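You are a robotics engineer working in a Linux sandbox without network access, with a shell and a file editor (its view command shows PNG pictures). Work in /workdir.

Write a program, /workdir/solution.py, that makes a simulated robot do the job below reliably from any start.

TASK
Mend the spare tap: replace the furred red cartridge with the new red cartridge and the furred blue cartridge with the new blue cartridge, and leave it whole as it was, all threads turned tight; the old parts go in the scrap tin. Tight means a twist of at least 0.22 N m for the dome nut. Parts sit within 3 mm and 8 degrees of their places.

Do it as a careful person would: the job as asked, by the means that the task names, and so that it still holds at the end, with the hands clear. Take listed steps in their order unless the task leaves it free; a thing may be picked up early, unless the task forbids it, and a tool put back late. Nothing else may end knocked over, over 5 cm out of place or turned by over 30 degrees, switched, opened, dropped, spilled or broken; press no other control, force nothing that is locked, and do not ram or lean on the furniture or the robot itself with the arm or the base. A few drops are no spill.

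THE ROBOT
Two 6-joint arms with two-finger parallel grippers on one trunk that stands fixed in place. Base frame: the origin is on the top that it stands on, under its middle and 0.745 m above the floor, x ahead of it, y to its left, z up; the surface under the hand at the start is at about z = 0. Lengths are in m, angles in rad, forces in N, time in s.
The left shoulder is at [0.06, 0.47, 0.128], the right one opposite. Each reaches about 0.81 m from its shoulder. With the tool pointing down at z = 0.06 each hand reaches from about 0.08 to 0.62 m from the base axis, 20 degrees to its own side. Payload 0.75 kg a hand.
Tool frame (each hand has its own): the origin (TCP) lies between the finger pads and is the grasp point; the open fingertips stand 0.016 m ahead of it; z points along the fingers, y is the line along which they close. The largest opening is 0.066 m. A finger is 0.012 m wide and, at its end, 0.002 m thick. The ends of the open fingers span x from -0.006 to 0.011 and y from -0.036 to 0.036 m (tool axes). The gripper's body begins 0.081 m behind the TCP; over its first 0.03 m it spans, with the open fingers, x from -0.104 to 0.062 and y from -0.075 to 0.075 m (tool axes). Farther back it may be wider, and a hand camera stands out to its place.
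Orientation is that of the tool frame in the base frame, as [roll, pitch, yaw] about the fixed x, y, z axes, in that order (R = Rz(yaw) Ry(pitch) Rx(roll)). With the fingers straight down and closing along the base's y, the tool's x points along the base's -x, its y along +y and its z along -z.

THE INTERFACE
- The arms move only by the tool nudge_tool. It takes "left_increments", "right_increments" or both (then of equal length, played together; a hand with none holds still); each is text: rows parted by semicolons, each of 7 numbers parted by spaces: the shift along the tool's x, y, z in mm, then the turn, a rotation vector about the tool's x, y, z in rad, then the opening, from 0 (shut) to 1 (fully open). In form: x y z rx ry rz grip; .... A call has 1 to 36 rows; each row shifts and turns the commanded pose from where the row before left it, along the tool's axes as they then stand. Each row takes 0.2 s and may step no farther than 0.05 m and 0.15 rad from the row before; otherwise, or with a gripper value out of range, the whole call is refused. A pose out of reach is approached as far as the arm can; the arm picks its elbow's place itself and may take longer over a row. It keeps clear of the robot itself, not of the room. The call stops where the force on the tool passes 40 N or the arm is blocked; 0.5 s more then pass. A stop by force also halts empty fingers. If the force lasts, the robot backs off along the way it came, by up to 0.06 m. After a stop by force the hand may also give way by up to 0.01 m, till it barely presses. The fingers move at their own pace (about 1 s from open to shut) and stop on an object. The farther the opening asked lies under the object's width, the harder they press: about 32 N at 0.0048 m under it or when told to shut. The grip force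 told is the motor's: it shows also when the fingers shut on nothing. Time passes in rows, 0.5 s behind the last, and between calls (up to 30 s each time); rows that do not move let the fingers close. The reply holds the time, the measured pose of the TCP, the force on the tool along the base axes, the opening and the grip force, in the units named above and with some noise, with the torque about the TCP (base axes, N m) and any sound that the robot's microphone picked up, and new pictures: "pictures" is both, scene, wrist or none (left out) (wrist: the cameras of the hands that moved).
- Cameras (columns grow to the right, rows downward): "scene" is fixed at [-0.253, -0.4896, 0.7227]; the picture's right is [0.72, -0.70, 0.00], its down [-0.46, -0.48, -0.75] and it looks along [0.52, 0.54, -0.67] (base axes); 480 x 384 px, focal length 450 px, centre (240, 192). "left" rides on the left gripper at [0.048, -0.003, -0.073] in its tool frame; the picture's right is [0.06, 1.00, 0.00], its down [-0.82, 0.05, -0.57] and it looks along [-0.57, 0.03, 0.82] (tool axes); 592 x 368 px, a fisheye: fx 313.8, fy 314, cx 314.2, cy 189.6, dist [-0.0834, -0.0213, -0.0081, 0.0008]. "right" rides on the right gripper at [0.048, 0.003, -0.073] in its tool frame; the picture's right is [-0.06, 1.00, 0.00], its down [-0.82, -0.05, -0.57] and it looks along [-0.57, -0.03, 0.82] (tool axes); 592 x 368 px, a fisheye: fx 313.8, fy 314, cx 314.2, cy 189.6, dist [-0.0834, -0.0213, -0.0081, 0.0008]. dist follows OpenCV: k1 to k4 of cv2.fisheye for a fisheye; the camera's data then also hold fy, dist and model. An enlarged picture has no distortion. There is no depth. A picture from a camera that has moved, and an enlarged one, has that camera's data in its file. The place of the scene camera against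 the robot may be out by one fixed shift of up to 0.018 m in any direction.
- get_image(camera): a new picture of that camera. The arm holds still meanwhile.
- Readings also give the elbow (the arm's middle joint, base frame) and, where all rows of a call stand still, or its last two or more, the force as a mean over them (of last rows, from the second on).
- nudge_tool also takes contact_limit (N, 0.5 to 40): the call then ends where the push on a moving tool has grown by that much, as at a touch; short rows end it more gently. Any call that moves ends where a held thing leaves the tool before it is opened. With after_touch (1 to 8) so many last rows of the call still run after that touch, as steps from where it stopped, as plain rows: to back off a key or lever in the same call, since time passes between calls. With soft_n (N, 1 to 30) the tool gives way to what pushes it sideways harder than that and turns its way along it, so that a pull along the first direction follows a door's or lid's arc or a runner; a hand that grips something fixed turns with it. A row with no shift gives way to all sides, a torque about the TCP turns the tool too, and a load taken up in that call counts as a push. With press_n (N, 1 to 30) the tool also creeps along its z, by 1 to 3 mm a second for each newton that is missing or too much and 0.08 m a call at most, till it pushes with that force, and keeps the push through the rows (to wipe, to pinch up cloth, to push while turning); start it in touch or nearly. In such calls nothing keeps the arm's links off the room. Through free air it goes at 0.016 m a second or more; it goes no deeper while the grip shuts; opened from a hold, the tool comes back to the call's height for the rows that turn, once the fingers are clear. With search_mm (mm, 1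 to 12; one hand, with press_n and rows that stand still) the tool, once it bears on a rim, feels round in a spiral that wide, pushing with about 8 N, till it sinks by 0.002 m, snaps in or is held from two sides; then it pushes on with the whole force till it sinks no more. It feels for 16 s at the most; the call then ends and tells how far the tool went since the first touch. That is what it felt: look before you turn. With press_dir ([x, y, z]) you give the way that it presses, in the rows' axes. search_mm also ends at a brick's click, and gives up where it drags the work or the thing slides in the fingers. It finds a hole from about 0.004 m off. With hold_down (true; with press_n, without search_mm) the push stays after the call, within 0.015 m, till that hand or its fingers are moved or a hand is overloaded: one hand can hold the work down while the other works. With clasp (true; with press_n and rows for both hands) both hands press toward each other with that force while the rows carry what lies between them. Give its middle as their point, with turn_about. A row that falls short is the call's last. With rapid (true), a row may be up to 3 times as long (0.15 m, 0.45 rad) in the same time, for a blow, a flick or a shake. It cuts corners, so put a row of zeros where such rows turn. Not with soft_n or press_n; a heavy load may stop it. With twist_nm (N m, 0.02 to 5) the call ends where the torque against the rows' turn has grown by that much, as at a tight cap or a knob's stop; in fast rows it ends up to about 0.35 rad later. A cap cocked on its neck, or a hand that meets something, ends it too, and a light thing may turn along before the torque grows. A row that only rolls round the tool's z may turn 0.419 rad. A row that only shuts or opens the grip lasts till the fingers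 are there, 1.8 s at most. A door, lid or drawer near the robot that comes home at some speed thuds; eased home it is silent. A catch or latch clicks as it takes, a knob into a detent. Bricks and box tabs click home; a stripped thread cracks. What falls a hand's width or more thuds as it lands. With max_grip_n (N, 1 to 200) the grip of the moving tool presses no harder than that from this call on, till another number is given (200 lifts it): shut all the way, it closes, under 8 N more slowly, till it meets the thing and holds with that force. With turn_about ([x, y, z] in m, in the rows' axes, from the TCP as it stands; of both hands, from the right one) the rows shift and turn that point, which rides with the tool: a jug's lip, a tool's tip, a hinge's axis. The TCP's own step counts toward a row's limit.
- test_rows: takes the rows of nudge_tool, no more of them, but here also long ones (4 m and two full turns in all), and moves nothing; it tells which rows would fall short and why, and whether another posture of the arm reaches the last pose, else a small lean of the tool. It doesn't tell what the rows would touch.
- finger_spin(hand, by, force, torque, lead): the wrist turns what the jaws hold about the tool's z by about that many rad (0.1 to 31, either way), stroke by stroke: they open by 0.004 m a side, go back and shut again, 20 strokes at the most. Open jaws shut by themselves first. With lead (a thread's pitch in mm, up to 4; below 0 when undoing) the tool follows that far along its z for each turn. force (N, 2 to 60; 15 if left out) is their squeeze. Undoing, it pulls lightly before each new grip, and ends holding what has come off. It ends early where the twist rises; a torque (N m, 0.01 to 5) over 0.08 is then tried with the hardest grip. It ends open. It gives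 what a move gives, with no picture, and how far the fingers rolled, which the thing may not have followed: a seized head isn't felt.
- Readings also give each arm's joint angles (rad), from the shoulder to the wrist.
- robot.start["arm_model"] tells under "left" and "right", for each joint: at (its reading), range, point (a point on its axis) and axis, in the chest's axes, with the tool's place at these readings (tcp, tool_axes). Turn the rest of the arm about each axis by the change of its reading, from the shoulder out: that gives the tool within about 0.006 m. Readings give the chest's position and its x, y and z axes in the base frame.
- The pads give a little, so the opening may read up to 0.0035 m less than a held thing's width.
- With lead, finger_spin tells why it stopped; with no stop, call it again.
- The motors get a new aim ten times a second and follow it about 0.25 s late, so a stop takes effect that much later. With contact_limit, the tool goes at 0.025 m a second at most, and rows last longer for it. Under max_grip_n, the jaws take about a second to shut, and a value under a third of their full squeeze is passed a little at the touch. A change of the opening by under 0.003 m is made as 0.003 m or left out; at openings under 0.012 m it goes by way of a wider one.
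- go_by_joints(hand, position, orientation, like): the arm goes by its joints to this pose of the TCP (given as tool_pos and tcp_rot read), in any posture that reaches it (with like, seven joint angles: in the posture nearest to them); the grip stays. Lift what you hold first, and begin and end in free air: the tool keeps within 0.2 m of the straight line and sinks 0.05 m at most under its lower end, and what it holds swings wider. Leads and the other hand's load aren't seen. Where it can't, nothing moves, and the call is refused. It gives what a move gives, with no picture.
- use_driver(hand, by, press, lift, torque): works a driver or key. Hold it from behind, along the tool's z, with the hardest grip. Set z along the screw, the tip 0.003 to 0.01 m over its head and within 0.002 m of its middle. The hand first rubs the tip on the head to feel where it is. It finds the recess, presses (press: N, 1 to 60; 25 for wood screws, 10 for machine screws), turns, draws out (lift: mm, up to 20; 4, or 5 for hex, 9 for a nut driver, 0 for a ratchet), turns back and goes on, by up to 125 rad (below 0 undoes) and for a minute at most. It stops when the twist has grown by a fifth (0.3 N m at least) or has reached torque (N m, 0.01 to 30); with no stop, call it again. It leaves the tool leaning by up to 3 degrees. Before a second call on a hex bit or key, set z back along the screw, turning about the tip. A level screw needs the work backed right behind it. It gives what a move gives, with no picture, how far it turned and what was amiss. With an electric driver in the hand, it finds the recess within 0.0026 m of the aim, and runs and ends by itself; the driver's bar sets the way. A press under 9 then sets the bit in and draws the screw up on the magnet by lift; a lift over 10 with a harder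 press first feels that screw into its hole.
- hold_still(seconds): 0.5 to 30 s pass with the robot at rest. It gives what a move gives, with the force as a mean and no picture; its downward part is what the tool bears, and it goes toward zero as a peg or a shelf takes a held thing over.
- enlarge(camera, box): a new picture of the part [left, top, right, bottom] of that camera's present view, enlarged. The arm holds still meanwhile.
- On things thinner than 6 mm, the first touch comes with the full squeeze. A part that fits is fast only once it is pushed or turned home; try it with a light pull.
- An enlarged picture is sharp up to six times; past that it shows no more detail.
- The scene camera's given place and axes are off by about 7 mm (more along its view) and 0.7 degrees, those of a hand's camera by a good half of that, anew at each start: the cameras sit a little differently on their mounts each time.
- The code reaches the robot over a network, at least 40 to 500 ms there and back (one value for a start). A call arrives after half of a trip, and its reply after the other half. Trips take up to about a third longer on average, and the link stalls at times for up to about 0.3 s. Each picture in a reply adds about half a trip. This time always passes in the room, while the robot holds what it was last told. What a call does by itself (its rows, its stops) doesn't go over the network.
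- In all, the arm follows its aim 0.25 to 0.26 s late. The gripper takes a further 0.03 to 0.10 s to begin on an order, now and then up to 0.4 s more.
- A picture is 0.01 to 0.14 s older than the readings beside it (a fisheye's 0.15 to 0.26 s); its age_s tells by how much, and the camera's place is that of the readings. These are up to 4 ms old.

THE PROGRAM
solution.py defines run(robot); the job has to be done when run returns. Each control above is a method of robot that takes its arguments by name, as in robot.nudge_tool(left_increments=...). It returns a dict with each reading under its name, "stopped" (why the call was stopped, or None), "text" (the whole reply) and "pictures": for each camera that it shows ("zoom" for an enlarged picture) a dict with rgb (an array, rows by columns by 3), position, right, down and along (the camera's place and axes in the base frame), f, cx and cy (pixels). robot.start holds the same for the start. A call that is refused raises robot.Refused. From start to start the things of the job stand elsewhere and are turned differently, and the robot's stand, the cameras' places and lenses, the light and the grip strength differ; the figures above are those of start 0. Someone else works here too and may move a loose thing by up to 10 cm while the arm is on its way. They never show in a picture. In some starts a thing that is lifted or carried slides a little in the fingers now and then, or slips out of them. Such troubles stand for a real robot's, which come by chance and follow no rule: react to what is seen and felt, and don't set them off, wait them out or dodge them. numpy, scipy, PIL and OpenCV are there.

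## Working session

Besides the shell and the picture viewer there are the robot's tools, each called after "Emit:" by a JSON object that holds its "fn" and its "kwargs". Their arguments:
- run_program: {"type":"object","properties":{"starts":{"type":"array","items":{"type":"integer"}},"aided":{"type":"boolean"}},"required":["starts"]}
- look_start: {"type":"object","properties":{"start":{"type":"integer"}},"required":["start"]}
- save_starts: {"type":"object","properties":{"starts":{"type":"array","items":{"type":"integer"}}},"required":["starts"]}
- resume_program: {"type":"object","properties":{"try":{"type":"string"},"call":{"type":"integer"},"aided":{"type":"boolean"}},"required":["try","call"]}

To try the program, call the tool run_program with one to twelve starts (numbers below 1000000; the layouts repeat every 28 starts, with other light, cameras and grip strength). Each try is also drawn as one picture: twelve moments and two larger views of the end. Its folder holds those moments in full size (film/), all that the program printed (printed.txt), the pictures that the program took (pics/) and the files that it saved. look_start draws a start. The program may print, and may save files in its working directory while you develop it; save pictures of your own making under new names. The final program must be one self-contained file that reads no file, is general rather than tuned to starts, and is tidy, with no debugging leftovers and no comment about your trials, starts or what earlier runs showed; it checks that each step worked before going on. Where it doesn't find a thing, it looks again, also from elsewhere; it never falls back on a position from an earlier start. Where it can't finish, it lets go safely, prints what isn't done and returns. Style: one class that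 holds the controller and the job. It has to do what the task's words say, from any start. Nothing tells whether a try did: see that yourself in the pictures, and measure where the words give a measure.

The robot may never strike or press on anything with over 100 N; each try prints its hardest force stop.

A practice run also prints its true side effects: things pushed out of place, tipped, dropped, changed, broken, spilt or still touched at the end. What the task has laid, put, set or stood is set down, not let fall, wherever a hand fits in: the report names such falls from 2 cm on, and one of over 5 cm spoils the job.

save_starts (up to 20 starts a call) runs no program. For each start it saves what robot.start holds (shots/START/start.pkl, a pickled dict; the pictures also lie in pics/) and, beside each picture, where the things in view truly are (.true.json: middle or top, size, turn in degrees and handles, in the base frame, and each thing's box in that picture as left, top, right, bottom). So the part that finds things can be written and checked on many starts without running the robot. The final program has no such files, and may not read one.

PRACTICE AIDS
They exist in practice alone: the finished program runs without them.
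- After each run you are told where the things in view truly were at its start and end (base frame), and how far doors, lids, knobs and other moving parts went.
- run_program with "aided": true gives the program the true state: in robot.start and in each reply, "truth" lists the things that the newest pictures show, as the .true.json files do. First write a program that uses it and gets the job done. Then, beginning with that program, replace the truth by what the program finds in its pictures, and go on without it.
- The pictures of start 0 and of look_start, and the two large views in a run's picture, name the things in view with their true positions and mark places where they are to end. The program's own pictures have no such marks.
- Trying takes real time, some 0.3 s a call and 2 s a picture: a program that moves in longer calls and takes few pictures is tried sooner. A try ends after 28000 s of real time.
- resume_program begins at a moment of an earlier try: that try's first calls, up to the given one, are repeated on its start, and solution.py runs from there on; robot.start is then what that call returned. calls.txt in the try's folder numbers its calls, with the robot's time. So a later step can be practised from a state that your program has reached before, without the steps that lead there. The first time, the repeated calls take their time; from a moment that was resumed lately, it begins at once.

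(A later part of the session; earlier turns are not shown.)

```bash
cd /workdir && ls && wc -l src/*.py dev/dbg.py && cat src/00_head.py src/10_motion.py src/15_plan.py
```

```text
__pycache__
dev
mk.sh
pics
res.sh
runs
shots
solution.py
src
start0
tmp
  252 src/00_head.py
  280 src/10_motion.py
   75 src/15_plan.py
  169 src/20_calib.py
   83 src/25_survey.py
  259 src/30_parts.py
  150 src/40_handling.py
  254 src/50_job.py
    4 src/90_run.py
  140 dev/dbg.py
 1666 total
"""Mend the spare tap: swap both furred cartridges for new ones and put the tap together again.

All places are in the tap's frame: its origin lies on the table midway between the two valves,
x points away from the spout's mouth, y towards the hot valve and z up.
"""
from itertools import islice, product
from types import SimpleNamespace

import cv2
import numpy as np
from scipy.ndimage import gaussian_filter1d, map_coordinates
from scipy.optimize import least_squares
from scipy.spatial.transform import Rotation

# The robot.
JOINTS = [0, 1, 3, 4, 5, 6]
FULL_GAP = 0.066
# How far each of an arm's errors (see make_arm) may be expected to lie from its first guess.
ERROR_SPREAD = np.array([0.01] * 3 + [0.04] * 3 + [0.005] * 3 + [0.008] * 3 + [0.02, 0.02, 0.004, 0.05])
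# Corners of a finger's outline in the tool frame, y counted outwards from its pad.
FINGER = np.array([[0.0135, 0.0148, -0.0100], [0.00965, 0.0, 0.0155],
                   [-0.0005, -0.0002, 0.0155], [-0.0179, 0.0047, -0.0300]])

# Where the shut fingers end.
FINGERTIP = np.array([0.0046, 0.0, 0.0155])
# How stiffly the joints follow their aim, in N m per rad.
STIFFNESS = np.array([220, 220, 220, 40, 40, 20])

# The tap, the slab under it and the green of the board under that.
BOARD_Z, SLAB_Z = 0.009, 0.0365
SLAB = (-0.060, 0.060, -0.135, 0.135)
BOARD = (-0.1662, 0.1058, -0.296, 0.296)
VALVE_Y, BOSS_Z, SPINDLE_Z = 0.09, 0.078, 0.125
CAP_Z, CAP_RADIUS = 0.139, 0.0099
# Half the scrap tin's length and width, the heights of its floor and rim, and the leaflet's lean and half width.
TIN, TIN_FLOOR, TIN_RIM = (0.075, 0.055), 0.013, 0.033
LEAFLET_LEAN, LEAFLET_HALF = 0.62, 0.21
UP = np.array([0.0, 0.0, 1.0])

# The agreement between a picture and a part's shape from which the part counts as seen.
PLAINLY_SEEN = 0.3
# The wrist's torque reading (N m) at which a dome nut is tight, with the wrist's own friction allowed for.
TIGHT = 0.45
# The nut's pitch, and by how many degrees one stroke of the wrist turns it.
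PITCH, STROKE = 0.0015, 300
# How far from its foot a lying cartridge is gripped, and what the fingers then read.
BODY_GRIP, BODY_WIDTH = 0.032, 0.0238
ATTEMPTS = 5


class Trouble(Exception):
    """A step has failed."""


def turn(vector):
    return Rotation.from_rotvec(vector).as_matrix()


def turn_of(matrix):
    return Rotation.from_matrix(matrix).as_rotvec()


def unit(vector):
    vector = np.asarray(vector, float)
    return vector / (np.linalg.norm(vector, axis=-1, keepdims=True) + 1e-12)


def wrap(angle, period=360.0):
    return (angle + period / 2) % period - period / 2


def heading(vector):
    return np.degrees(np.arctan2(vector[1], vector[0]))


def upright(yaw):
    return turn(np.radians(yaw) * UP)


def downward(yaw, lean=0.0):
    """The tool pointing down, its camera looking along `yaw`; `lean` swings the tips that way."""
    return upright(yaw) @ turn([0, np.radians(180 - lean), 0])


def lattice(*axes):
    return np.array(list(product(*axes)), float)


def block(middle, half, rounding=0.0, axes=np.eye(3)):
    """An obstacle: a box grown all round by `rounding`."""
    return np.asarray(middle, float), axes, np.asarray(half, float), rounding


# Slab, deck, the spout's column, tube and mouth, and the valves.
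TAP = [block((0, 0, 0), (SLAB[1], SLAB[3], SLAB_Z)), block((0, 0, 0), (0, VALVE_Y, 0.036), 0.027),
       block((0, 0, 0), (0, 0, 0.13), 0.02), block((-0.065, 0, 0.138), (0.065, 0, 0), 0.013),
       block((-0.13, 0, 0.12), (0, 0, 0.02), 0.013),
       *[block((0, y, 0.09), (0.012, 0.012, 0.033), 0.017) for y in (VALVE_Y, -VALVE_Y)]]

WORK_BOARD = block((-0.03, 0, 0), (0.14, 0.3, BOARD_Z))


def hand_outline(gap):
    """Points all over the hand in the tool frame, and the room that each of them can do without."""
    finger = np.vstack([lattice(x, (gap / 2, gap / 2 + y), [z]) for x, y, z in (
        ((-0.001, 0.010), 0.003, 0.0155), ((-0.005, 0.012), 0.009, 0.003), ((-0.010, 0.014), 0.016, -0.010),
        ((-0.016, 0.018), 0.025, -0.023), ((-0.022, 0.022), 0.034, -0.036), ((-0.035, 0, 0.03), 0.036, -0.055))])
    points = np.vstack([finger, finger * [1, -1, 1],
                        lattice((-0.035, 0, 0.035), np.linspace(-0.075, 0.075, 7), (-0.081, -0.111)),
                        lattice((0.045, 0.062), (-0.012, 0.012), (-0.078, -0.095)),
                        lattice((-0.07, -0.108), (-0.025, 0, 0.025), (-0.1, -0.125, -0.15)),
                        lattice((-0.035, 0.035), (-0.035, 0.035), (-0.15, -0.19, -0.23))])
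    return points, np.clip(0.005 + 0.2 * points[:, 2], 0, 0.0065)


def rings(*sizes):
    """Points on circles about the z axis, each given by its radius and height."""
    angles = np.linspace(0, 2 * np.pi, 24, endpoint=False)
    return np.array([(radius * np.cos(a), radius * np.sin(a), height) for radius, height in sizes for a in angles])


def make_shape(pieces, **measures):
    """A part made of convex pieces, each with a look, its points and a plane that parts it from the first."""
    looks, points, planes = zip(*pieces)
    ends = np.cumsum([0] + [len(p) for p in points])
    points = np.vstack(points)
    low, high = points.min(0), points.max(0)
    return SimpleNamespace(looks=looks, points=points, spans=[slice(a, b) for a, b in zip(ends, ends[1:])],
                           planes=np.array(planes, float), middle=(low + high) / 2, half=(high - low) / 2,
                           corners=lattice(*zip(low, high)), **measures)


# A part's origin is the middle of its foot, and a cartridge's lug points along its x. It is told from afar
# by its mark (look, height, radius), and taken at the height `grip` with the fingers `opening` apart, which
# then read `width`. On the tap its foot lies at the height `seat`.
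CARTRIDGE = make_shape(
    [("colour", rings((0.0107, 0), (0.0124, 0.002), (0.0124, 0.035), (0.0116, 0.0358)), (0, 0, 0, 0)),
     ("lug", np.vstack([lattice((0.0122, 0.0164), (-0.0024, 0.0024), (0.0074, 0.0188)),
                        lattice((0.0122, 0.0164), (-0.001, 0.001), [0.0054])]), (1, 0, 0, -0.0122)),
     ("brass", rings((0.0063, 0.0358), (0.0063, 0.0402)), (0, 0, 1, -0.036)),
     ("brass", np.vstack([lattice((-0.0039, 0.0039), (-0.0039, 0.0039), (0.0402, 0.0597)),
                          lattice((-0.0028, 0.0028), (-0.0028, 0.0028), [0.0617])]), (0, 0, 1, -0.036))],
    mark=("colour", 0.018, 0.014), grip=0.0592, opening=0.046, width=0.0068, seat=0.063)
HEAD = make_shape(
    [("mirror", rings((0.011, 0), (0.012, 0.03)), (0, 0, 0, 0)),
     *[("metal", lattice((0.012, 0.027), (-0.004, 0.004), (0.02, 0.023)) @ upright(yaw).T,
        (*upright(yaw)[:, 0], -0.012)) for yaw in (0, 90, 180, 270)],
     ("colour", rings((CAP_RADIUS, 0.032)), (0, 0, 1, -0.03))],
    mark=("colour", 0.032, 0.01), grip=0.0195, opening=FULL_GAP, width=0.0533, seat=0.107)
NUT = make_shape(
    [("mirror", rings((0.023, 0), (0.023, 0.022)), (0, 0, 0, 0)),
     ("metal", rings((0.0205, 0.025), (0.017, 0.031), (0.011, 0.0345)), (0, 0, 1, -0.022)),
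     ("hole", rings((0.008, 0.035)), (0, 0, 1, -0.035))],
    mark=("metal", 0.03, 0.018), grip=0.0185, opening=0.059, width=0.0461, seat=0.069)


def compose(first, second):
    """The pose that lies at `second` in the frame of `first`; a pose is a place and axes."""
    return first[0] + (first[1] @ second[0][..., None])[..., 0], first[1] @ second[1]


def invert(pose):
    back = np.swapaxes(pose[1], -1, -2)
    return -(back @ pose[0][..., None])[..., 0], back


def raised(pose, height):
    return pose[0] + height * UP, pose[1]


def tipped(axes, tilt):
    """Axes swung the shortest way until their z is `tilt` degrees off the vertical."""
    swing = np.radians(tilt) - np.arccos(np.clip(axes[2, 2], -1, 1))
    return turn(swing * unit(np.cross(UP, axes[:, 2]))) @ axes


def stands(pose):
    return pose[1][2, 2] > np.cos(np.radians(12))


def ramp(value, low, high):
    """Rises from -1 at `low` to 1 at `high`."""
    return np.clip(2 * (value - low) / (high - low) - 1, -1, 1)


def climb(score, spread, rounds, crowd=36):
    """The offsets from zero that score best, by a search whose random tries follow the better ones."""
    random, size = np.random.default_rng(0), len(spread)
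    mean, scatter = np.zeros(size), np.eye(size)
    for _ in range(rounds):
        tries = mean + random.standard_normal((crowd, size)) @ np.linalg.cholesky(scatter).T
        tries[0] = mean
        scores = score(tries * spread)
        better = tries[np.argsort(-scores)[:crowd // 4]] - mean
        scatter = 0.55 * scatter + 0.45 * better.T @ better / len(better) + 1e-9 * np.eye(size)
        mean = mean + better.mean(0)
    return tries[scores.argmax()] * spread, scores.max()


def project(lens, points):
    """Pixels of points given in a camera's own axes."""
    x, y, z = np.moveaxis(points, -1, 0)
    if "dist" in lens:
        off_axis = np.hypot(x, y) + 1e-12
        angle = np.arctan2(off_axis, z)
        scale = angle * np.polyval([*lens["dist"][::-1], 1], np.minimum(angle, 1.3) ** 2) / off_axis
    else:
        scale = 1 / np.maximum(z, 1e-4)
    return np.stack([lens["f"] * scale * x + lens["cx"],
                     lens.get("fy", lens["f"]) * scale * y + lens["cy"]], -1)


def sight_lines(lens, pixels):
    """Directions of pixels in a camera's own axes."""
    pixels = np.asarray(pixels, float)
    x = (pixels[..., 0] - lens["cx"]) / lens["f"]
    y = (pixels[..., 1] - lens["cy"]) / lens.get("fy", lens["f"])
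    if "dist" not in lens:
        return unit(np.stack([x, y, np.ones_like(x)], -1))
    radius = np.hypot(x, y) + 1e-12
    table = np.linspace(0, 1.3, 400)
    angle = np.interp(radius, table * np.polyval([*lens["dist"][::-1], 1], table ** 2), table)
    return np.stack([np.sin(angle) * x / radius, np.sin(angle) * y / radius, np.cos(angle)], -1)


def sample(image, pixels, order=1):
    return map_coordinates(image, [pixels[..., 1], pixels[..., 0]], order=order, cval=0)


def find_edges(image, usable, pixels, normals, reach):
    """Where `image` rises most steeply along each normal: the places and the steepness."""
    steps = np.arange(-reach - 4, reach + 4.01, 0.5)
    line = pixels[:, None] + steps[None, :, None] * normals[:, None]
    along = (normals[:, ::-1] * [1.5, -1.5])[:, None]
    profile = sum(sample(image, line + k * along) for k in (-1, 0, 1)) / 3
    slope = 2 * gaussian_filter1d(profile, 2.4, axis=1, order=1)
    slope[sample(usable, line, 0) == 0] = 0
    slope[:, :8] = slope[:, -8:] = 0
    rows, best = np.arange(len(pixels)), np.clip(slope.argmax(1), 1, len(steps) - 2)
    before, peak, after = slope[rows, best - 1], slope[rows, best], slope[rows, best + 1]
    offset = steps[best] + 0.25 * np.clip((before - after) / (before - 2 * peak + after - 1e-9), -2, 2)
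    return pixels + offset[:, None] * normals, np.where((before > 0) & (after > 0), peak, 0)


def edge_normals(to_pixels, points, tangents, outwards):
    """Pixels of points on an edge, and the edge's normals there that point to the `outwards` side."""
    pixels = to_pixels(points)
    normals = unit(to_pixels(points + 1e-4 * tangents) - pixels)[:, ::-1] * [-1, 1]
    side = ((to_pixels(points + 1e-4 * outwards) - pixels) * normals).sum(1)
    return pixels, normals * np.sign(side)[:, None]


class TapMender:
    """Controls both arms, finds the things with the hand cameras and does the job."""

    def __init__(self, robot):
        self.robot = robot
        self.left, self.right = self.arms = [self.make_arm("left", 1), self.make_arm("right", -1)]
        self.parts, self.furniture, self.heard = [], {}, set()
        self.read(robot.start)

    # ------------------------------------------------------------------ kinematics

    def make_arm(self, name, side):
        start = self.robot.start
        model, picture = start["arm_model"][name], start["pictures"][name]
        chest, axes = np.array(start["chest position"]), np.array(start["chest axes"])
        tool = Rotation.from_euler("xyz", start[name + "_tcp_rot"]).as_matrix()
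        shoulder, elbow, wrist = np.array(model["point"])[[1, 3, 5]]
        # One arm counts its rolling joints the other way round.
        sense = np.sign(model["axis"][0][2]) ** np.array([1, 0, 0, 1, 0, 1])
        return SimpleNamespace(
            name=name, side=side, colour="red" if side > 0 else "blue", grip=1.0, load=None, width=0.0, aside=False,
            span=np.linalg.norm(elbow - shoulder) + np.linalg.norm(wrist - elbow),
            hand_length=np.linalg.norm(model["tcp"] - wrist),
            sense=sense, at=np.array(model["at"])[JOINTS] * sense, limits=np.array(model["range"])[JOINTS],
            points=np.array(model["point"])[JOINTS] @ axes + chest,
            axes=unit(np.array(model["axis"])[JOINTS] @ axes) * sense[:, None],
            tcp=np.array(model["tcp"]) @ axes + chest,
            tool=turn(turn_of((np.array(model["tool_axes"]) @ axes).T)),
            camera_place=tool.T @ (picture["position"] - np.array(start[name + "_tool_pos"])),
            camera_axes=tool.T @ self.picture_axes(picture), lens=picture,
            # Joint offsets (6), shift and turn of the camera (3 + 3), the tap's origin and yaw (3 + 1).
            errors=np.zeros(16), expected=np.zeros(16), outlines=[], views=[], white=None,
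            # Half of each joint's dead band, and where the command stands within it.
            play=np.radians([0.22, 0.8, 0.33, 0.22, 0.35, 0.35]), slack=np.zeros(6))

    @staticmethod
    def picture_axes(picture):
        return turn(turn_of(np.c_[picture["right"], picture["down"], picture["along"]]))

    @staticmethod
    def forward(arm, joints):
        """The tool's place, axes and Jacobian in the base frame."""
        rotation, shift, axes, points = np.eye(3), np.zeros(3), [], []
        for axis, point, step in zip(arm.axes, arm.points, turn(arm.axes * (joints - arm.at)[:, None])):
            axes.append(rotation @ axis)
            points.append(rotation @ point + shift)
            shift = shift + rotation @ (point - step @ point)
            rotation = rotation @ step
        place = rotation @ arm.tcp + shift
        return place, rotation @ arm.tool, np.c_[np.cross(axes, place - np.array(points)), axes].T

    def inverse(self, arm, place, axes, joints):
        """The joints next to the given ones that reach a pose in the base frame, or None."""
        for _ in range(40):
            now, now_axes, jacobian = self.forward(arm, joints)
            error = np.r_[place - now, turn_of(axes @ now_axes.T)]
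            if np.abs(error).max() < 1e-5:
                return joints
            step = np.linalg.solve(jacobian.T @ jacobian + 1e-6 * np.eye(6), jacobian.T @ error)
< truncated lines 335-349 >
...elf, arm, place, axes):
        """The share of the arm's full length that poses call for."""
        wrist = place - arm.hand_length * axes[..., 2]
        return np.linalg.norm(wrist - self.in_tap_frame(arm, arm.points[1]), axis=-1) / arm.span

    def within_reach(self, arm, place, axes):
        """A pose, its tips swung outwards as far as the arm needs to reach the place."""
        place = np.asarray(place, float)
        hinge = unit(np.cross(place - self.in_tap_frame(arm, arm.points[1]), UP))
        for lean in np.radians(np.arange(0, 60, 3)):
            leaned = turn(lean * hinge) @ axes
            if self.stretch(arm, place, leaned) < 0.98:
                break
        return place, leaned

    def solve(self, arm, place, axes, near=None):
        """The joint readings at which the tool has a pose in the tap's frame, or None."""
        if self.stretch(arm, place, axes) > 1:
            return None
        out = turn(arm.errors[15] * UP)
        place, axes = out @ place + arm.errors[12:15], out @ axes
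        if near is None:
            waist = arm.at[0] + np.radians(heading(place - arm.points[0]) - heading(arm.tcp - arm.points[0]))
            near = np.array([waist, 0, 1.2, 0, 1.5, waist - np.radians(heading(-axes[:, 0]))])
        joints = self.inverse(arm, place, axes, near + arm.errors[:6])
        if joints is None:
            return None
        joints = joints - arm.errors[:6]
        joints[5] = wrap(joints[5], 2 * np.pi)
        margin = np.array([0.1, 0.1, 0.25, 0.1, 0.1, 0.15])
        inside = (joints > arm.limits[:, 0] + margin) & (joints < arm.limits[:, 1] - margin)
        return joints if inside.all() else None

    def mount(self, arm, errors=None):
        """The camera's true place and axes in the tool frame."""
        errors = arm.errors if errors is None else errors
        return arm.camera_place + errors[6:9], turn(errors[9:12]) @ arm.camera_axes

    # ------------------------------------------------------------------ motion

    def read(self, reply):
        self.heard |= {sound for sound in ("snap", "pop", "thud") if sound in str(reply.get("heard"))}
        for arm in self.arms:
            name = arm.name
            if name + "_tool_pos" not in reply:
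                continue
            coarse = np.array(reply[name + "_joint angles"])[JOINTS] * arm.sense
            axes = Rotation.from_euler("xyz", reply[name + "_tcp_rot"]).as_matrix()
            fine = self.inverse(arm, np.array(reply[name + "_tool_pos"]), axes, coarse)
            arm.joints = coarse if fine is None or np.abs(fine - coarse).max() > 0.02 else fine
            arm.gap, arm.squeeze = reply[name + "_finger_gap"], reply[name + "_grasp_force"]
            arm.force, arm.moment = np.array(reply[name + "_force"]), np.array(reply[name + "_moment"])
        return reply

    def send(self, arm, rows, **options):
        """Plays rows of shift (m) and turn; returns why the arm was stopped, or None."""
        for first in range(0, len(rows), 36):
            text = ";".join(" ".join(f"{v:.5f}" for v in (*np.multiply(row[:3], 1000), *row[3:], arm.grip))
                            for row in rows[first:first + 36])
            reply = self.read(self.robot.nudge_tool(**{arm.name + "_increments": text}, **options))
            if reply["stopped"]:
                arm.slack = np.zeros(6)
                return reply["stopped"]
        return None

    def follow(self, arm, path, rest=0, dead=0.0, slow=1, touching=False, **options):
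        """Leads the joints along a path, taking up each one's dead band wherever it reverses."""
        before, slack = arm.joints, np.clip(arm.slack, -arm.play, arm.play)
        commands, last = [before + arm.slack], before
        for joints in path:
            moving = np.abs(joints - last) > np.maximum(dead, 1e-4)
            slack = np.where(moving, np.sign(joints - last) * arm.play, slack)
            last = np.where(moving, joints, last)
            commands.append(last + slack)
        rows = []
        for start, end in zip(commands, commands[1:]):
            place, axes, _ = self.forward(arm, start)
            next_place, next_axes, _ = self.forward(arm, end)
            shift, spin = axes.T @ (next_place - place), turn_of(axes.T @ next_axes)
            parts = int(max(np.linalg.norm(shift) / 0.048, np.linalg.norm(spin) / 0.148)) + slow
            rows += [np.r_[turn(spin * i / parts).T @ shift, spin] / parts for i in range(parts)]
        arm.aside = False
        stopped = self.send(arm, rows + [np.zeros(6)] * rest, **options)
        if not stopped:
            arm.slack = commands[-1] - arm.joints
            if not touching:
                far = np.abs(arm.joints - before) > 3 * arm.play
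                arm.slack = np.where(far, slack, np.clip(arm.slack, -arm.play, arm.play))
        return stopped

    def push(self, arm, place, axes, force, slow=4):
        """Aims so far beyond a pose that the soft joints, held there, push upwards with a force."""
        goal = self.solve(arm, place, axes, arm.joints)
        if goal is None:
            raise Trouble(f"the {arm.name} arm cannot reach {np.round(place, 3)}")
        levers = self.forward(arm, goal + arm.errors[:6])[2][2]
        return self.follow(arm, [goal + force * levers / STIFFNESS], rest=1, dead=np.radians(0.03), slow=slow,
                           touching=True)

    def ease(self, arm):
        """Takes a push off without moving."""
        self.follow(arm, [arm.joints], slow=2)

    def drive(self, arm, place, axes, limit, stride=0.003):
        """Works the hand straight up or down to a pose, with no more force than it needs, and eases off.

        Returns by how much it stayed short of the pose when the force reached its limit.
        """
        height = self.pose(arm)[0][2]
        way, force = np.sign(place[2] - height), 0.0
        while way * (place[2] - height) > 0.0003 and force <= limit:
            before, step = height, min(stride, abs(place[2] - height))
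            stopped = self.push(arm, np.r_[place[:2], height + way * step], axes, way * force)
            height = way * max(way * self.pose(arm)[0][2], way * before)
            if stopped:
                break
            if way * (height - before) < step / 3:
                force += 2 + force // 8
            elif way * (height - before) > 1.2 * step:
                force = max(force - 2, 0)
        self.ease(arm)
        return way * (place[2] - height)

    @staticmethod
    def check(arm, stopped):
        if stopped:
            raise Trouble(f"the {arm.name} arm {stopped}")

    def line(self, arm, place, axes, step, start=None):
        """Joint readings along the straight line to a pose; the wrist rolls the way it has room."""
        start = arm.joints if start is None else start
        goal = self.solve(arm, place, axes)
        if goal is None:
            return None
        first, first_axes = self.pose(arm, start)
        spin = turn_of(first_axes.T @ self.pose(arm, np.r_[goal[:5], start[5]])[1])
        roll = goal[5] - start[5]
        count = int(max(np.linalg.norm(place - first) / step,
                        (np.linalg.norm(spin) + abs(roll)) / 0.135)) + 1
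        path, joints = [], start
        for i in range(1, count + 1):
            joints = self.solve(arm, first + (place - first) * i / count,
                                first_axes @ turn(spin * i / count), joints)
            if joints is None:
                joints = start + (goal - start) * i / count
            path.append(np.r_[joints[:5], start[5] + roll * i / count])
        return path

    def route(self, arm, poses, step):
        """Joint readings along straight lines through poses, each a place and axes, or None."""
        path = []
        for place, axes in poses:
            part = self.line(arm, np.asarray(place, float), axes, step, path[-1] if path else None)
            if part is None:
                return None
            path += part
        return path

    def move(self, arm, *poses, step=0.03, rest=0):
        """Moves through poses in free air."""
        path = self.route(arm, poses, step)
        if path is None:
            raise Trouble(f"the {arm.name} arm cannot reach {np.round(poses[-1][0], 3)}")
        self.check(arm, self.follow(arm, path, rest))

    def settle(self, arm, place, axes, within=0.0006, point=(0, 0, 0), tries=10):
        """Corrects the pose until a point of the tool is within reach of its aim; returns the miss."""
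        aim = place + axes @ point
        for attempt in range(tries + 1):
            now, now_axes = self.pose(arm)
            error, twist = aim - now - now_axes @ point, turn_of(axes @ now_axes.T)
            miss = np.linalg.norm(error * [1, 1, 0.3])
            level = np.linalg.norm(twist) < np.radians(0.8)
            if (level and miss < within * (1 + attempt / tries)) or attempt == tries:
                return miss
            goal = self.solve(arm, place, axes, arm.joints)
            if goal is None:
                raise Trouble(f"the {arm.name} arm cannot reach {np.round(place, 3)}")
            if level:
                # The wrist sticks and slips, so the three big joints take up what it leaves.
                goal = arm.joints.copy()
                reached = lambda q: (lambda p, r: p + r @ point)(*self.pose(arm, q))
                slopes = np.array([reached(goal + 1e-4 * e) - reached(goal) for e in np.eye(6)[:3]]).T / 1e-4
                goal[:3] += np.linalg.solve(slopes, error)
            path = [arm.joints + (goal - arm.joints) * k for k in (0.5, 0.85, 1.0)]
            self.follow(arm, path, rest=1, dead=np.radians(0.006))

    def measure_play(self, arm):
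        """Swings every joint to and fro to learn its dead band."""
        middle, swing = arm.joints, np.radians([1.5, 2.5, 1.5, 1.5, 1.5, 1.5]) * [1, 1, 1, 1, 1, -1]
        guess, ends = arm.play.copy(), []
        for way in (1, -1, 1, -1, 1):
            start, command = arm.joints, arm.joints + arm.slack
            goal = middle + way * swing
            self.follow(arm, [start + (goal - start) * k for k in (0.3, 0.6, 0.8, 0.92, 1.0)], rest=1)
            ends.append(way * (goal + way * guess - command - (arm.joints - start)) / 2)
        arm.play = np.clip(np.mean(ends[1:], 0), 0.3 * guess, 3 * guess)
        arm.slack = np.sign(swing) * arm.play

    def jaws(self, arm, gap, force=200):
        """Opens the fingers to a gap, or shuts them (gap 0) with a force."""
        arm.grip = min(gap / FULL_GAP, 1.0)
        self.send(arm, [np.zeros(6)], max_grip_n=force)

    def rest(self, seconds=0.5):
        self.read(self.robot.hold_still(seconds=seconds))


    # ------------------------------------------------------------------ keeping clear

    def obstacles(self, arm, skip=()):
        """Everything that a hand has to keep clear of, but for the things named in `skip`."""
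        post = self.in_tap_frame(arm, np.zeros(3))
        things = TAP + [WORK_BOARD, block((0, 0, -1), (3, 3, 1)),
                        block(post, (0, 0, 1), 0.05), block(post, (0.06, 0.06, 0.03)),
                        block(self.in_tap_frame(arm, arm.points[0] * [1, 1, 0]), (0.03, 0.03, 0.12), 0.05)]
        things += [box for name, box in self.furniture.items() if name not in skip]
        return things + [block(part.pose[0] + part.pose[1] @ part.shape.middle, part.shape.half, 0.002, part.pose[1])
                         for part in self.parts if part.state in ("loose", "scrapped") and part.name not in skip]

    def room(self, arm, places, axes, points, spare=0.0, skip=()):
        """For each pose and each obstacle, how near the obstacle comes to points that ride on the pose."""
        points = places[:, None] + points @ axes.transpose(0, 2, 1)
        nearest = []
        for middle, frame, half, rounding in self.obstacles(arm, skip):
            outside = np.abs((points - middle) @ frame) - half
            distance = np.linalg.norm(np.maximum(outside, 0), axis=-1) + np.minimum(outside.max(-1), 0)
            nearest.append((distance + spare).min(1) - rounding)
        return np.array(nearest).T

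    def awkwardness(self, arm, places, axes, gap, skip=(), lift=0.0):
        """What speaks against each tool pose, and the way up from it; infinite where it will not do."""
        stretch = self.stretch(arm, places + min(lift, 0.025) * UP, axes)
        costs, near = np.full(len(places), np.inf), np.flatnonzero(stretch < 0.985)
        if len(near):
            room = np.min([self.room(arm, places[near] + rise * UP, axes[near], *hand_outline(gap), skip)
                           for rise in np.arange(0, lift + 0.001, 0.025)], 0)
            costs[near] = np.where(room.min(1) > 0.008, np.exp(-room / 0.012).sum(1), np.inf)
        return costs + 10 * np.maximum(stretch - 0.95, 0)

    def best_pose(self, arm, places, axes, costs):
        """The index of the cheapest pose that the joints' ranges allow, or None."""
        for i in np.argsort(costs)[:60]:
            if np.isfinite(costs[i]) and self.solve(arm, places[i], axes[i]) is not None:
                return i
        return None

    def travel(self, arm, place, axes):
        """Goes up, across and down to a pose, as low as the things in between allow."""
        for other in self.arms:
            if other is not arm and not other.aside:
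                self.step_aside(other)
        self.cross(arm, place, axes)

    def step_aside(self, arm):
        """Takes the hand up and out of the other hand's way."""
        self.cross(arm, np.array([-0.03, 0.34 * arm.side, 0.24]), downward(0))
        arm.aside = True

    def cross(self, arm, place, axes):
        start, start_axes = self.pose(arm)
        points, spare = hand_outline(arm.gap)
        if arm.load:
            corners = arm.load.shape.corners @ arm.load.pose[1].T + arm.load.pose[0]
            points, spare = np.vstack([points, corners]), np.r_[spare, 0 * corners[:, 0]]
        best = (-np.inf, None)
        for height in max(start[2], place[2]) + np.arange(0, 0.25, 0.02):
            tops = [self.within_reach(arm, np.r_[spot[:2], height], frame) if height > spot[2] else (spot, frame)
                    for spot, frame in ((start, start_axes), (place, axes))]
            rise = self.route(arm, tops[:1], 0.03) if height > start[2] else [arm.joints]
            level = rise and self.line(arm, *tops[1], 0.035, rise[-1])
            drop = level and self.line(arm, place, axes, 0.03, level[-1])
            if drop:
                poses = [self.pose(arm, joints) for joints in rise[-1:] + level]
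                room = self.room(arm, *map(np.array, zip(*poses)), points, spare).min()
                best = max(best, (room, rise + level + drop), key=lambda option: option[0])
                if room > 0.02:
                    break
        if best[0] < 0.005:
            raise Trouble(f"the {arm.name} arm has no clear way to {np.round(place, 3)}")
        self.check(arm, self.follow(arm, best[1]))
```

```bash
cd /workdir && cat src/20_calib.py src/25_survey.py
```

```text
    # ------------------------------------------------------------------ pictures

    def look(self, arm, around=None, radius=0.05, fresh=True):
        """A picture from a hand at rest, enlarged around a place if one is given."""
        if fresh:
            self.rest()
        if around is None:
            picture = self.robot.get_image(camera=arm.name)["pictures"][arm.name]
        else:
            whole = self.view(arm, arm.lens)
            middle = whole.pixels(np.asarray(around))
            half = arm.lens["f"] * radius / np.linalg.norm(around - whole.place)
            size = np.array(arm.lens["rgb"].shape[1::-1])
            half = np.clip(half, 30, size[1] / 2 - 1)
            middle = np.clip(middle, half, size - half)
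            box = [int(v) for v in (*(middle - half), *(middle + half))]
            picture = self.robot.enlarge(camera=arm.name, box=box)["pictures"]["zoom"]
        return self.view(arm, picture)

    def view(self, arm, picture, joints=None, errors=None):
        """A hand camera's picture with the camera's true pose in the tap's frame."""
        joints = arm.joints if joints is None else joints
        tool, tool_axes = self.pose(arm, joints, errors)
        place, axes = self.mount(arm, errors)
        place, axes = tool + tool_axes @ place, tool_axes @ axes
        return SimpleNamespace(arm=arm, picture=picture, joints=joints, gap=arm.gap, place=place, axes=axes,
                               tool=tool, tool_axes=tool_axes,
                               pixels=lambda points: project(picture, (points - place) @ axes))

    @staticmethod
    def unhidden(picture):
        """Mask of the pixels that show neither the black robot nor the rim of the lens."""
        value = cv2.GaussianBlur(picture["rgb"].max(2), (0, 0), 1)
        dark = (value < 0.27 * np.percentile(value, 85)).astype(np.uint8)
        mask = 1 - cv2.dilate(cv2.morphologyEx(dark, cv2.MORPH_OPEN, np.ones((7, 7))), np.ones((9, 9)))
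        mask[:4] = mask[-4:] = mask[:, :4] = mask[:, -4:] = 0
        if "dist" in picture:
            rows, columns = np.indices(mask.shape)
            mask[np.hypot(columns - picture["cx"], rows - picture["cy"]) > 0.89 * picture["f"]] = 0
        return mask

    @staticmethod
    def greenness(picture):
        red, green, blue = np.moveaxis(cv2.GaussianBlur(picture["rgb"].astype(np.float32), (0, 0), 0.8), -1, 0)
        return green - 0.92 * red - 1.5 * np.maximum(blue - 1.2 * green, 0)

    @staticmethod
    def tint(picture, colour):
        """How red or how blue each pixel is."""
        red, green, blue = np.moveaxis(cv2.GaussianBlur(picture["rgb"].astype(np.float32), (0, 0), 0.8), -1, 0)
        return red - 1.5 * green if colour == "red" else blue - 0.7 * red - 0.4 * green

    # ------------------------------------------------------------------ calibration

    def find_board(self, shots):
        """Origin, yaw and score of the tap's frame from (picture, place, axes) in the base frame."""
        cell = 0.005
        x, y = np.meshgrid(np.arange(-0.25, 0.95, cell), np.arange(-0.7, 0.7, cell), indexing="ij")
        floor = np.stack([x, y, np.full_like(x, 0.02)], -1)
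        votes = np.zeros(x.shape, np.float32)
        for picture, place, axes in shots:
            red, green, blue = np.moveaxis(cv2.GaussianBlur(picture["rgb"], (0, 0), 1).astype(np.float32), -1, 0)
            vote = np.clip(10 * (green / (red + 1) - 1.05), -1, 1) * self.unhidden(picture)
            points = (floor - place) @ axes
            votes += sample(vote, project(picture, points)) * (points[..., 2] > 0.02)
        votes = np.clip(votes, -1, 1)
        u, v = np.meshgrid(*[np.arange(-76, 77) * cell] * 2, indexing="ij")
        best = (-np.inf, None, None)
        for yaw in np.arange(-44.5, 45, 1.5):
            a, b, _ = np.moveaxis(np.stack([u, v, 0 * u], -1) @ upright(yaw), -1, 0)
            inside = lambda box, grow=0.0: ((a > box[0] - grow) & (a < box[1] + grow)
                                            & (b > box[2] - grow) & (b < box[3] + grow))
            pattern = (2.0 * (inside(BOARD) & ~inside(SLAB)) - inside(BOARD, 0.04)).astype(np.float32)
            scores = cv2.matchTemplate(votes, pattern, cv2.TM_CCORR) / np.abs(pattern).sum()
            i, j = np.unravel_index(scores.argmax(), scores.shape)
            if scores[i, j] > best[0]:
                best = (scores[i, j], np.array([x[i + 76, j + 76], y[i + 76, j + 76], 0]), yaw)
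        return best

    @staticmethod
    def fixture_edges(eye, boxes):
        """Points on the outlines of slab or board, their tangents, and the ways to the green."""
        points, tangents, greens = [], [], []
        for box in boxes:
            inwards = box is BOARD
            for k, bound in enumerate(box):
                across, along = np.eye(3)[k // 2], np.eye(3)[1 - k // 2]
                out = across * (1 if k % 2 else -1)
                height = BOARD_Z if inwards or (eye - bound * across) @ out > 0 else SLAB_Z
                spots = np.linspace(*box[2 - k // 2 * 2:4 - k // 2 * 2], 62 // (1 + k // 2))[1:-1]
                points.append(bound * across + spots[:, None] * along + height * UP)
                tangents += [along] * len(spots)
                greens += [-out if inwards else out] * len(spots)
        return np.vstack(points), np.array(tangents), np.array(greens)

    @staticmethod
    def finger_edges(gap):
        """Points on the outlines of both fingers, their tangents, and the ways to the background."""
        points, tangents, outwards = [], [], []
        corners = FINGER + [0, gap / 2, 0]
        for side in (1, -1):
            for k, (first, last, count, out) in enumerate(((0.2, 0.92, 14, [1, 0, 1]), (0.2, 0.8, 8, [0, -1, 0]),
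                                                           (0.08, 0.9, 22, [0, -1, 0]))):
                a, b = corners[k:k + 2] * [1, side, 1]
                points.append(a + np.linspace(first, last, count)[:, None] * (b - a))
                tangents += [unit(b - a)] * count
                outwards += [np.multiply(out, [1, side, 1]) if k else np.array([-1.0, 0, 1])] * count
        return np.vstack(points), np.array(tangents), np.array(outwards, float)

    @staticmethod
    def circle_edges(centre, radius, count=24):
        """Points on a level circle, their tangents, and the ways to its middle."""
        angles = np.linspace(0, 2 * np.pi, count, endpoint=False)
        out = np.c_[np.cos(angles), np.sin(angles), 0 * angles]
        return centre + radius * out, np.cross(UP, out), -out

    def finger_outline(self, view):
        """The fingers' outlines in a view, as something to fit the arm's errors to."""
        def to_pixels(errors):
            place, axes = self.mount(view.arm, errors)
            return lambda points: project(view.picture, (points - place) @ axes)

        image = cv2.GaussianBlur(view.picture["rgb"].mean(2).astype(np.float32), (0, 0), 0.8)
        return SimpleNamespace(to_pixels=to_pixels, edges=lambda: self.finger_edges(view.gap), image=image,
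                               usable=np.ones(image.shape, np.uint8), settled=False)

    def tap_outlines(self, view, boxes=(SLAB, BOARD)):
        """The outlines of slab and board in a view, and that of the cap on the arm's own tap head."""
        arm = view.arm

        def now(errors=None):
            return self.view(arm, view.picture, view.joints, errors)

        common = dict(to_pixels=lambda errors: now(errors).pixels, usable=self.unhidden(view.picture),
                      settled=False)
        return [SimpleNamespace(edges=lambda: self.fixture_edges(now().place, boxes),
                                image=self.greenness(view.picture), **common),
                SimpleNamespace(edges=lambda: self.circle_edges(self.valve(arm, CAP_Z), CAP_RADIUS),
                                image=self.tint(view.picture, arm.colour), **common)]

    @staticmethod
    def fit_errors(arm, outlines, reaches, expected, spread=ERROR_SPREAD):
        """Fits the arm's errors to outlines; new ones are sought within each reach (pixels) in turn."""
        def misses(errors, outline):
            return ((outline.to_pixels(errors)(outline.points) - outline.seen) * outline.normals).sum(1)

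        def stacked(errors):
            return np.concatenate([misses(errors, outline) for outline in outlines])

        free = np.flatnonzero(spread)
        steps = np.diag(spread)[free]
        for reach in reaches:
            for outline in outlines:
                edges = outline.edges()
                pixels, normals = edge_normals(outline.to_pixels(arm.errors), *edges)
                seen, steepness = find_edges(outline.image, outline.usable, pixels, normals,
                                             min(reach, 5) if outline.settled else reach)
                good = steepness > 1.5
                outline.points, outline.seen, outline.normals = edges[0][good], seen[good], normals[good]
            for _ in range(4):
                miss = stacked(arm.errors)
                slopes = np.array([stacked(arm.errors + 1e-4 * step) - miss for step in steps]).T * 1e4
                weighted = slopes.T / (max(reach / 5, 0.5) ** 2 + miss ** 2) / 4
                pull = weighted @ miss + (arm.errors - expected)[free] / spread[free]
                arm.errors = arm.errors - np.linalg.solve(weighted @ slopes + np.eye(len(free)), pull) @ steps
        for outline in outlines:
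            outline.agreeing = np.sum(np.abs(misses(arm.errors, outline)) < 1.5)
            outline.settled = outline.agreeing > 0.7 * len(outline.points)

    @staticmethod
    def valve(arm, height=0.0):
        return np.array([0, VALVE_Y * arm.side, height])

    def find_tap(self):
        """Finds the board with the tap roughly, from the pictures at hand or from further ones."""
        pictures = list(self.robot.start["pictures"].values())
        for spot in (None, (0.22, 0.2), (0.16, 0.3), (0.3, 0.15)):
            if spot:
                for arm in self.arms:
                    self.move(arm, ([spot[0], spot[1] * arm.side, 0.32], downward(-60 * arm.side)))
                    pictures.append(self.look(arm).picture)
                pictures.append(self.robot.get_image(camera="scene")["pictures"]["scene"])
            score, origin, yaw = self.find_board([(p, p["position"], self.picture_axes(p)) for p in pictures])
            if score > (0.2 if spot else 0.33):
                for arm in self.arms:
                    arm.expected[12:] = arm.errors[12:] = [*origin, np.radians(yaw)]
                return
        raise Trouble("the tap was not found")

    def calibrate(self, arm):
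        """Learns the arm's errors from its fingers' outlines and from views of its own valve."""
        side, outlines = arm.side, []
        arm.errors, arm.views = arm.expected.copy(), []
        self.travel(arm, np.array([-0.05, 0.3 * side, 0.2]), downward(0, -22))
        for gap in (0.02, FULL_GAP):
            self.jaws(arm, gap)
            outlines.append(self.finger_outline(self.look(arm, self.pose(arm)[0], 0.041)))
        self.fit_errors(arm, outlines, [50, 25, 10, 4], arm.expected)
        for y, height, yaw in ((0.16, 0.24, -90), (0.09, 0.26, 0), (0.09, 0.175, 0), (0.09, 0.175, 80),
                               (0.09, 0.175, -90), (0.09, 0.175, -170), (0.2, 0.125, -100)):
            self.move(arm, self.within_reach(arm, [0, y * side, height], downward(yaw * side)))
            view = self.look(arm)
            if not arm.views:
                self.centre_on_cap(view)
            outlines += self.tap_outlines(view)
            self.fit_errors(arm, outlines, [14, 8, 4] if arm.views else [24, 20, 14, 8, 4], arm.expected)
            arm.views.append(view)
            if len(arm.views) == 2 and not (outlines[0].settled and outlines[-2].settled and outlines[-1].settled):
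                raise Trouble(f"the {arm.name} camera's pictures do not fit the tap")
            if len(arm.views) == 5:
                self.measure_play(arm)
        self.fit_errors(arm, outlines, [4, 3], arm.expected)
        arm.views = [self.view(arm, view.picture, view.joints) for view in arm.views]
        self.balance(arm)

    def centre_on_cap(self, view):
        """Shifts the tap's origin to where the coloured cap on the arm's own tap head says it is."""
        arm = view.arm
        cap = self.valve(arm, CAP_Z)
        size = np.pi * (CAP_RADIUS * arm.lens["f"] / np.linalg.norm(cap - view.place)) ** 2
        brightness = cv2.GaussianBlur(view.picture["rgb"], (0, 0), 1).max(2)
        mask = self.tint(view.picture, arm.colour) > 0.17 * brightness + 4
        _, _, stats, middles = cv2.connectedComponentsWithStats(mask.astype(np.uint8))
        lines = sight_lines(view.picture, middles[np.abs(stats[:, 4] / size - 0.92) < 0.38]) @ view.axes.T
        shifts = view.place + lines * (CAP_Z - view.place[2]) / lines[:, 2:] - cap
        shift = min(shifts, key=np.linalg.norm, default=UP)
        if np.linalg.norm(shift) < 0.05:
            arm.errors[12:15] += turn(arm.errors[15] * UP) @ shift

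    def balance(self, arm):
        """Learns from the slab's pale flecks what white looks like to the arm's camera."""
        flecks = lattice((-0.052, -0.045, 0.045, 0.052), np.arange(-0.12, 0.12, 0.002), [SLAB_Z])
        colours = []
        for view in arm.views:
            pixels = view.pixels(flecks)
            pixels = pixels[sample(self.unhidden(view.picture), pixels, 0) > 0].astype(int)
            colours.append(view.picture["rgb"][pixels[:, 1], pixels[:, 0]])
        colours = np.vstack(colours).astype(float)
        level = colours.mean(1)
        arm.white = np.median(colours[level > np.percentile(level, 75)], 0)

    def recheck_tap(self, arm):
        """Measures anew where the tap stands, since working on it can shift it."""
        before, spread = arm.errors.copy(), np.r_[np.zeros(12), 0.003, 0.003, 0, 0.006]
        for reaches in ([8, 4], [40, 24, 14, 8, 4]):
            outlines = self.tap_outlines(self.look(arm), [SLAB])[:1]
            self.fit_errors(arm, outlines, reaches, before, spread * reaches[0] / 8)
            if outlines[0].settled and outlines[0].agreeing > 20:
                return
            arm.errors = before.copy()
        raise Trouble("the tap is not where it was")
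```

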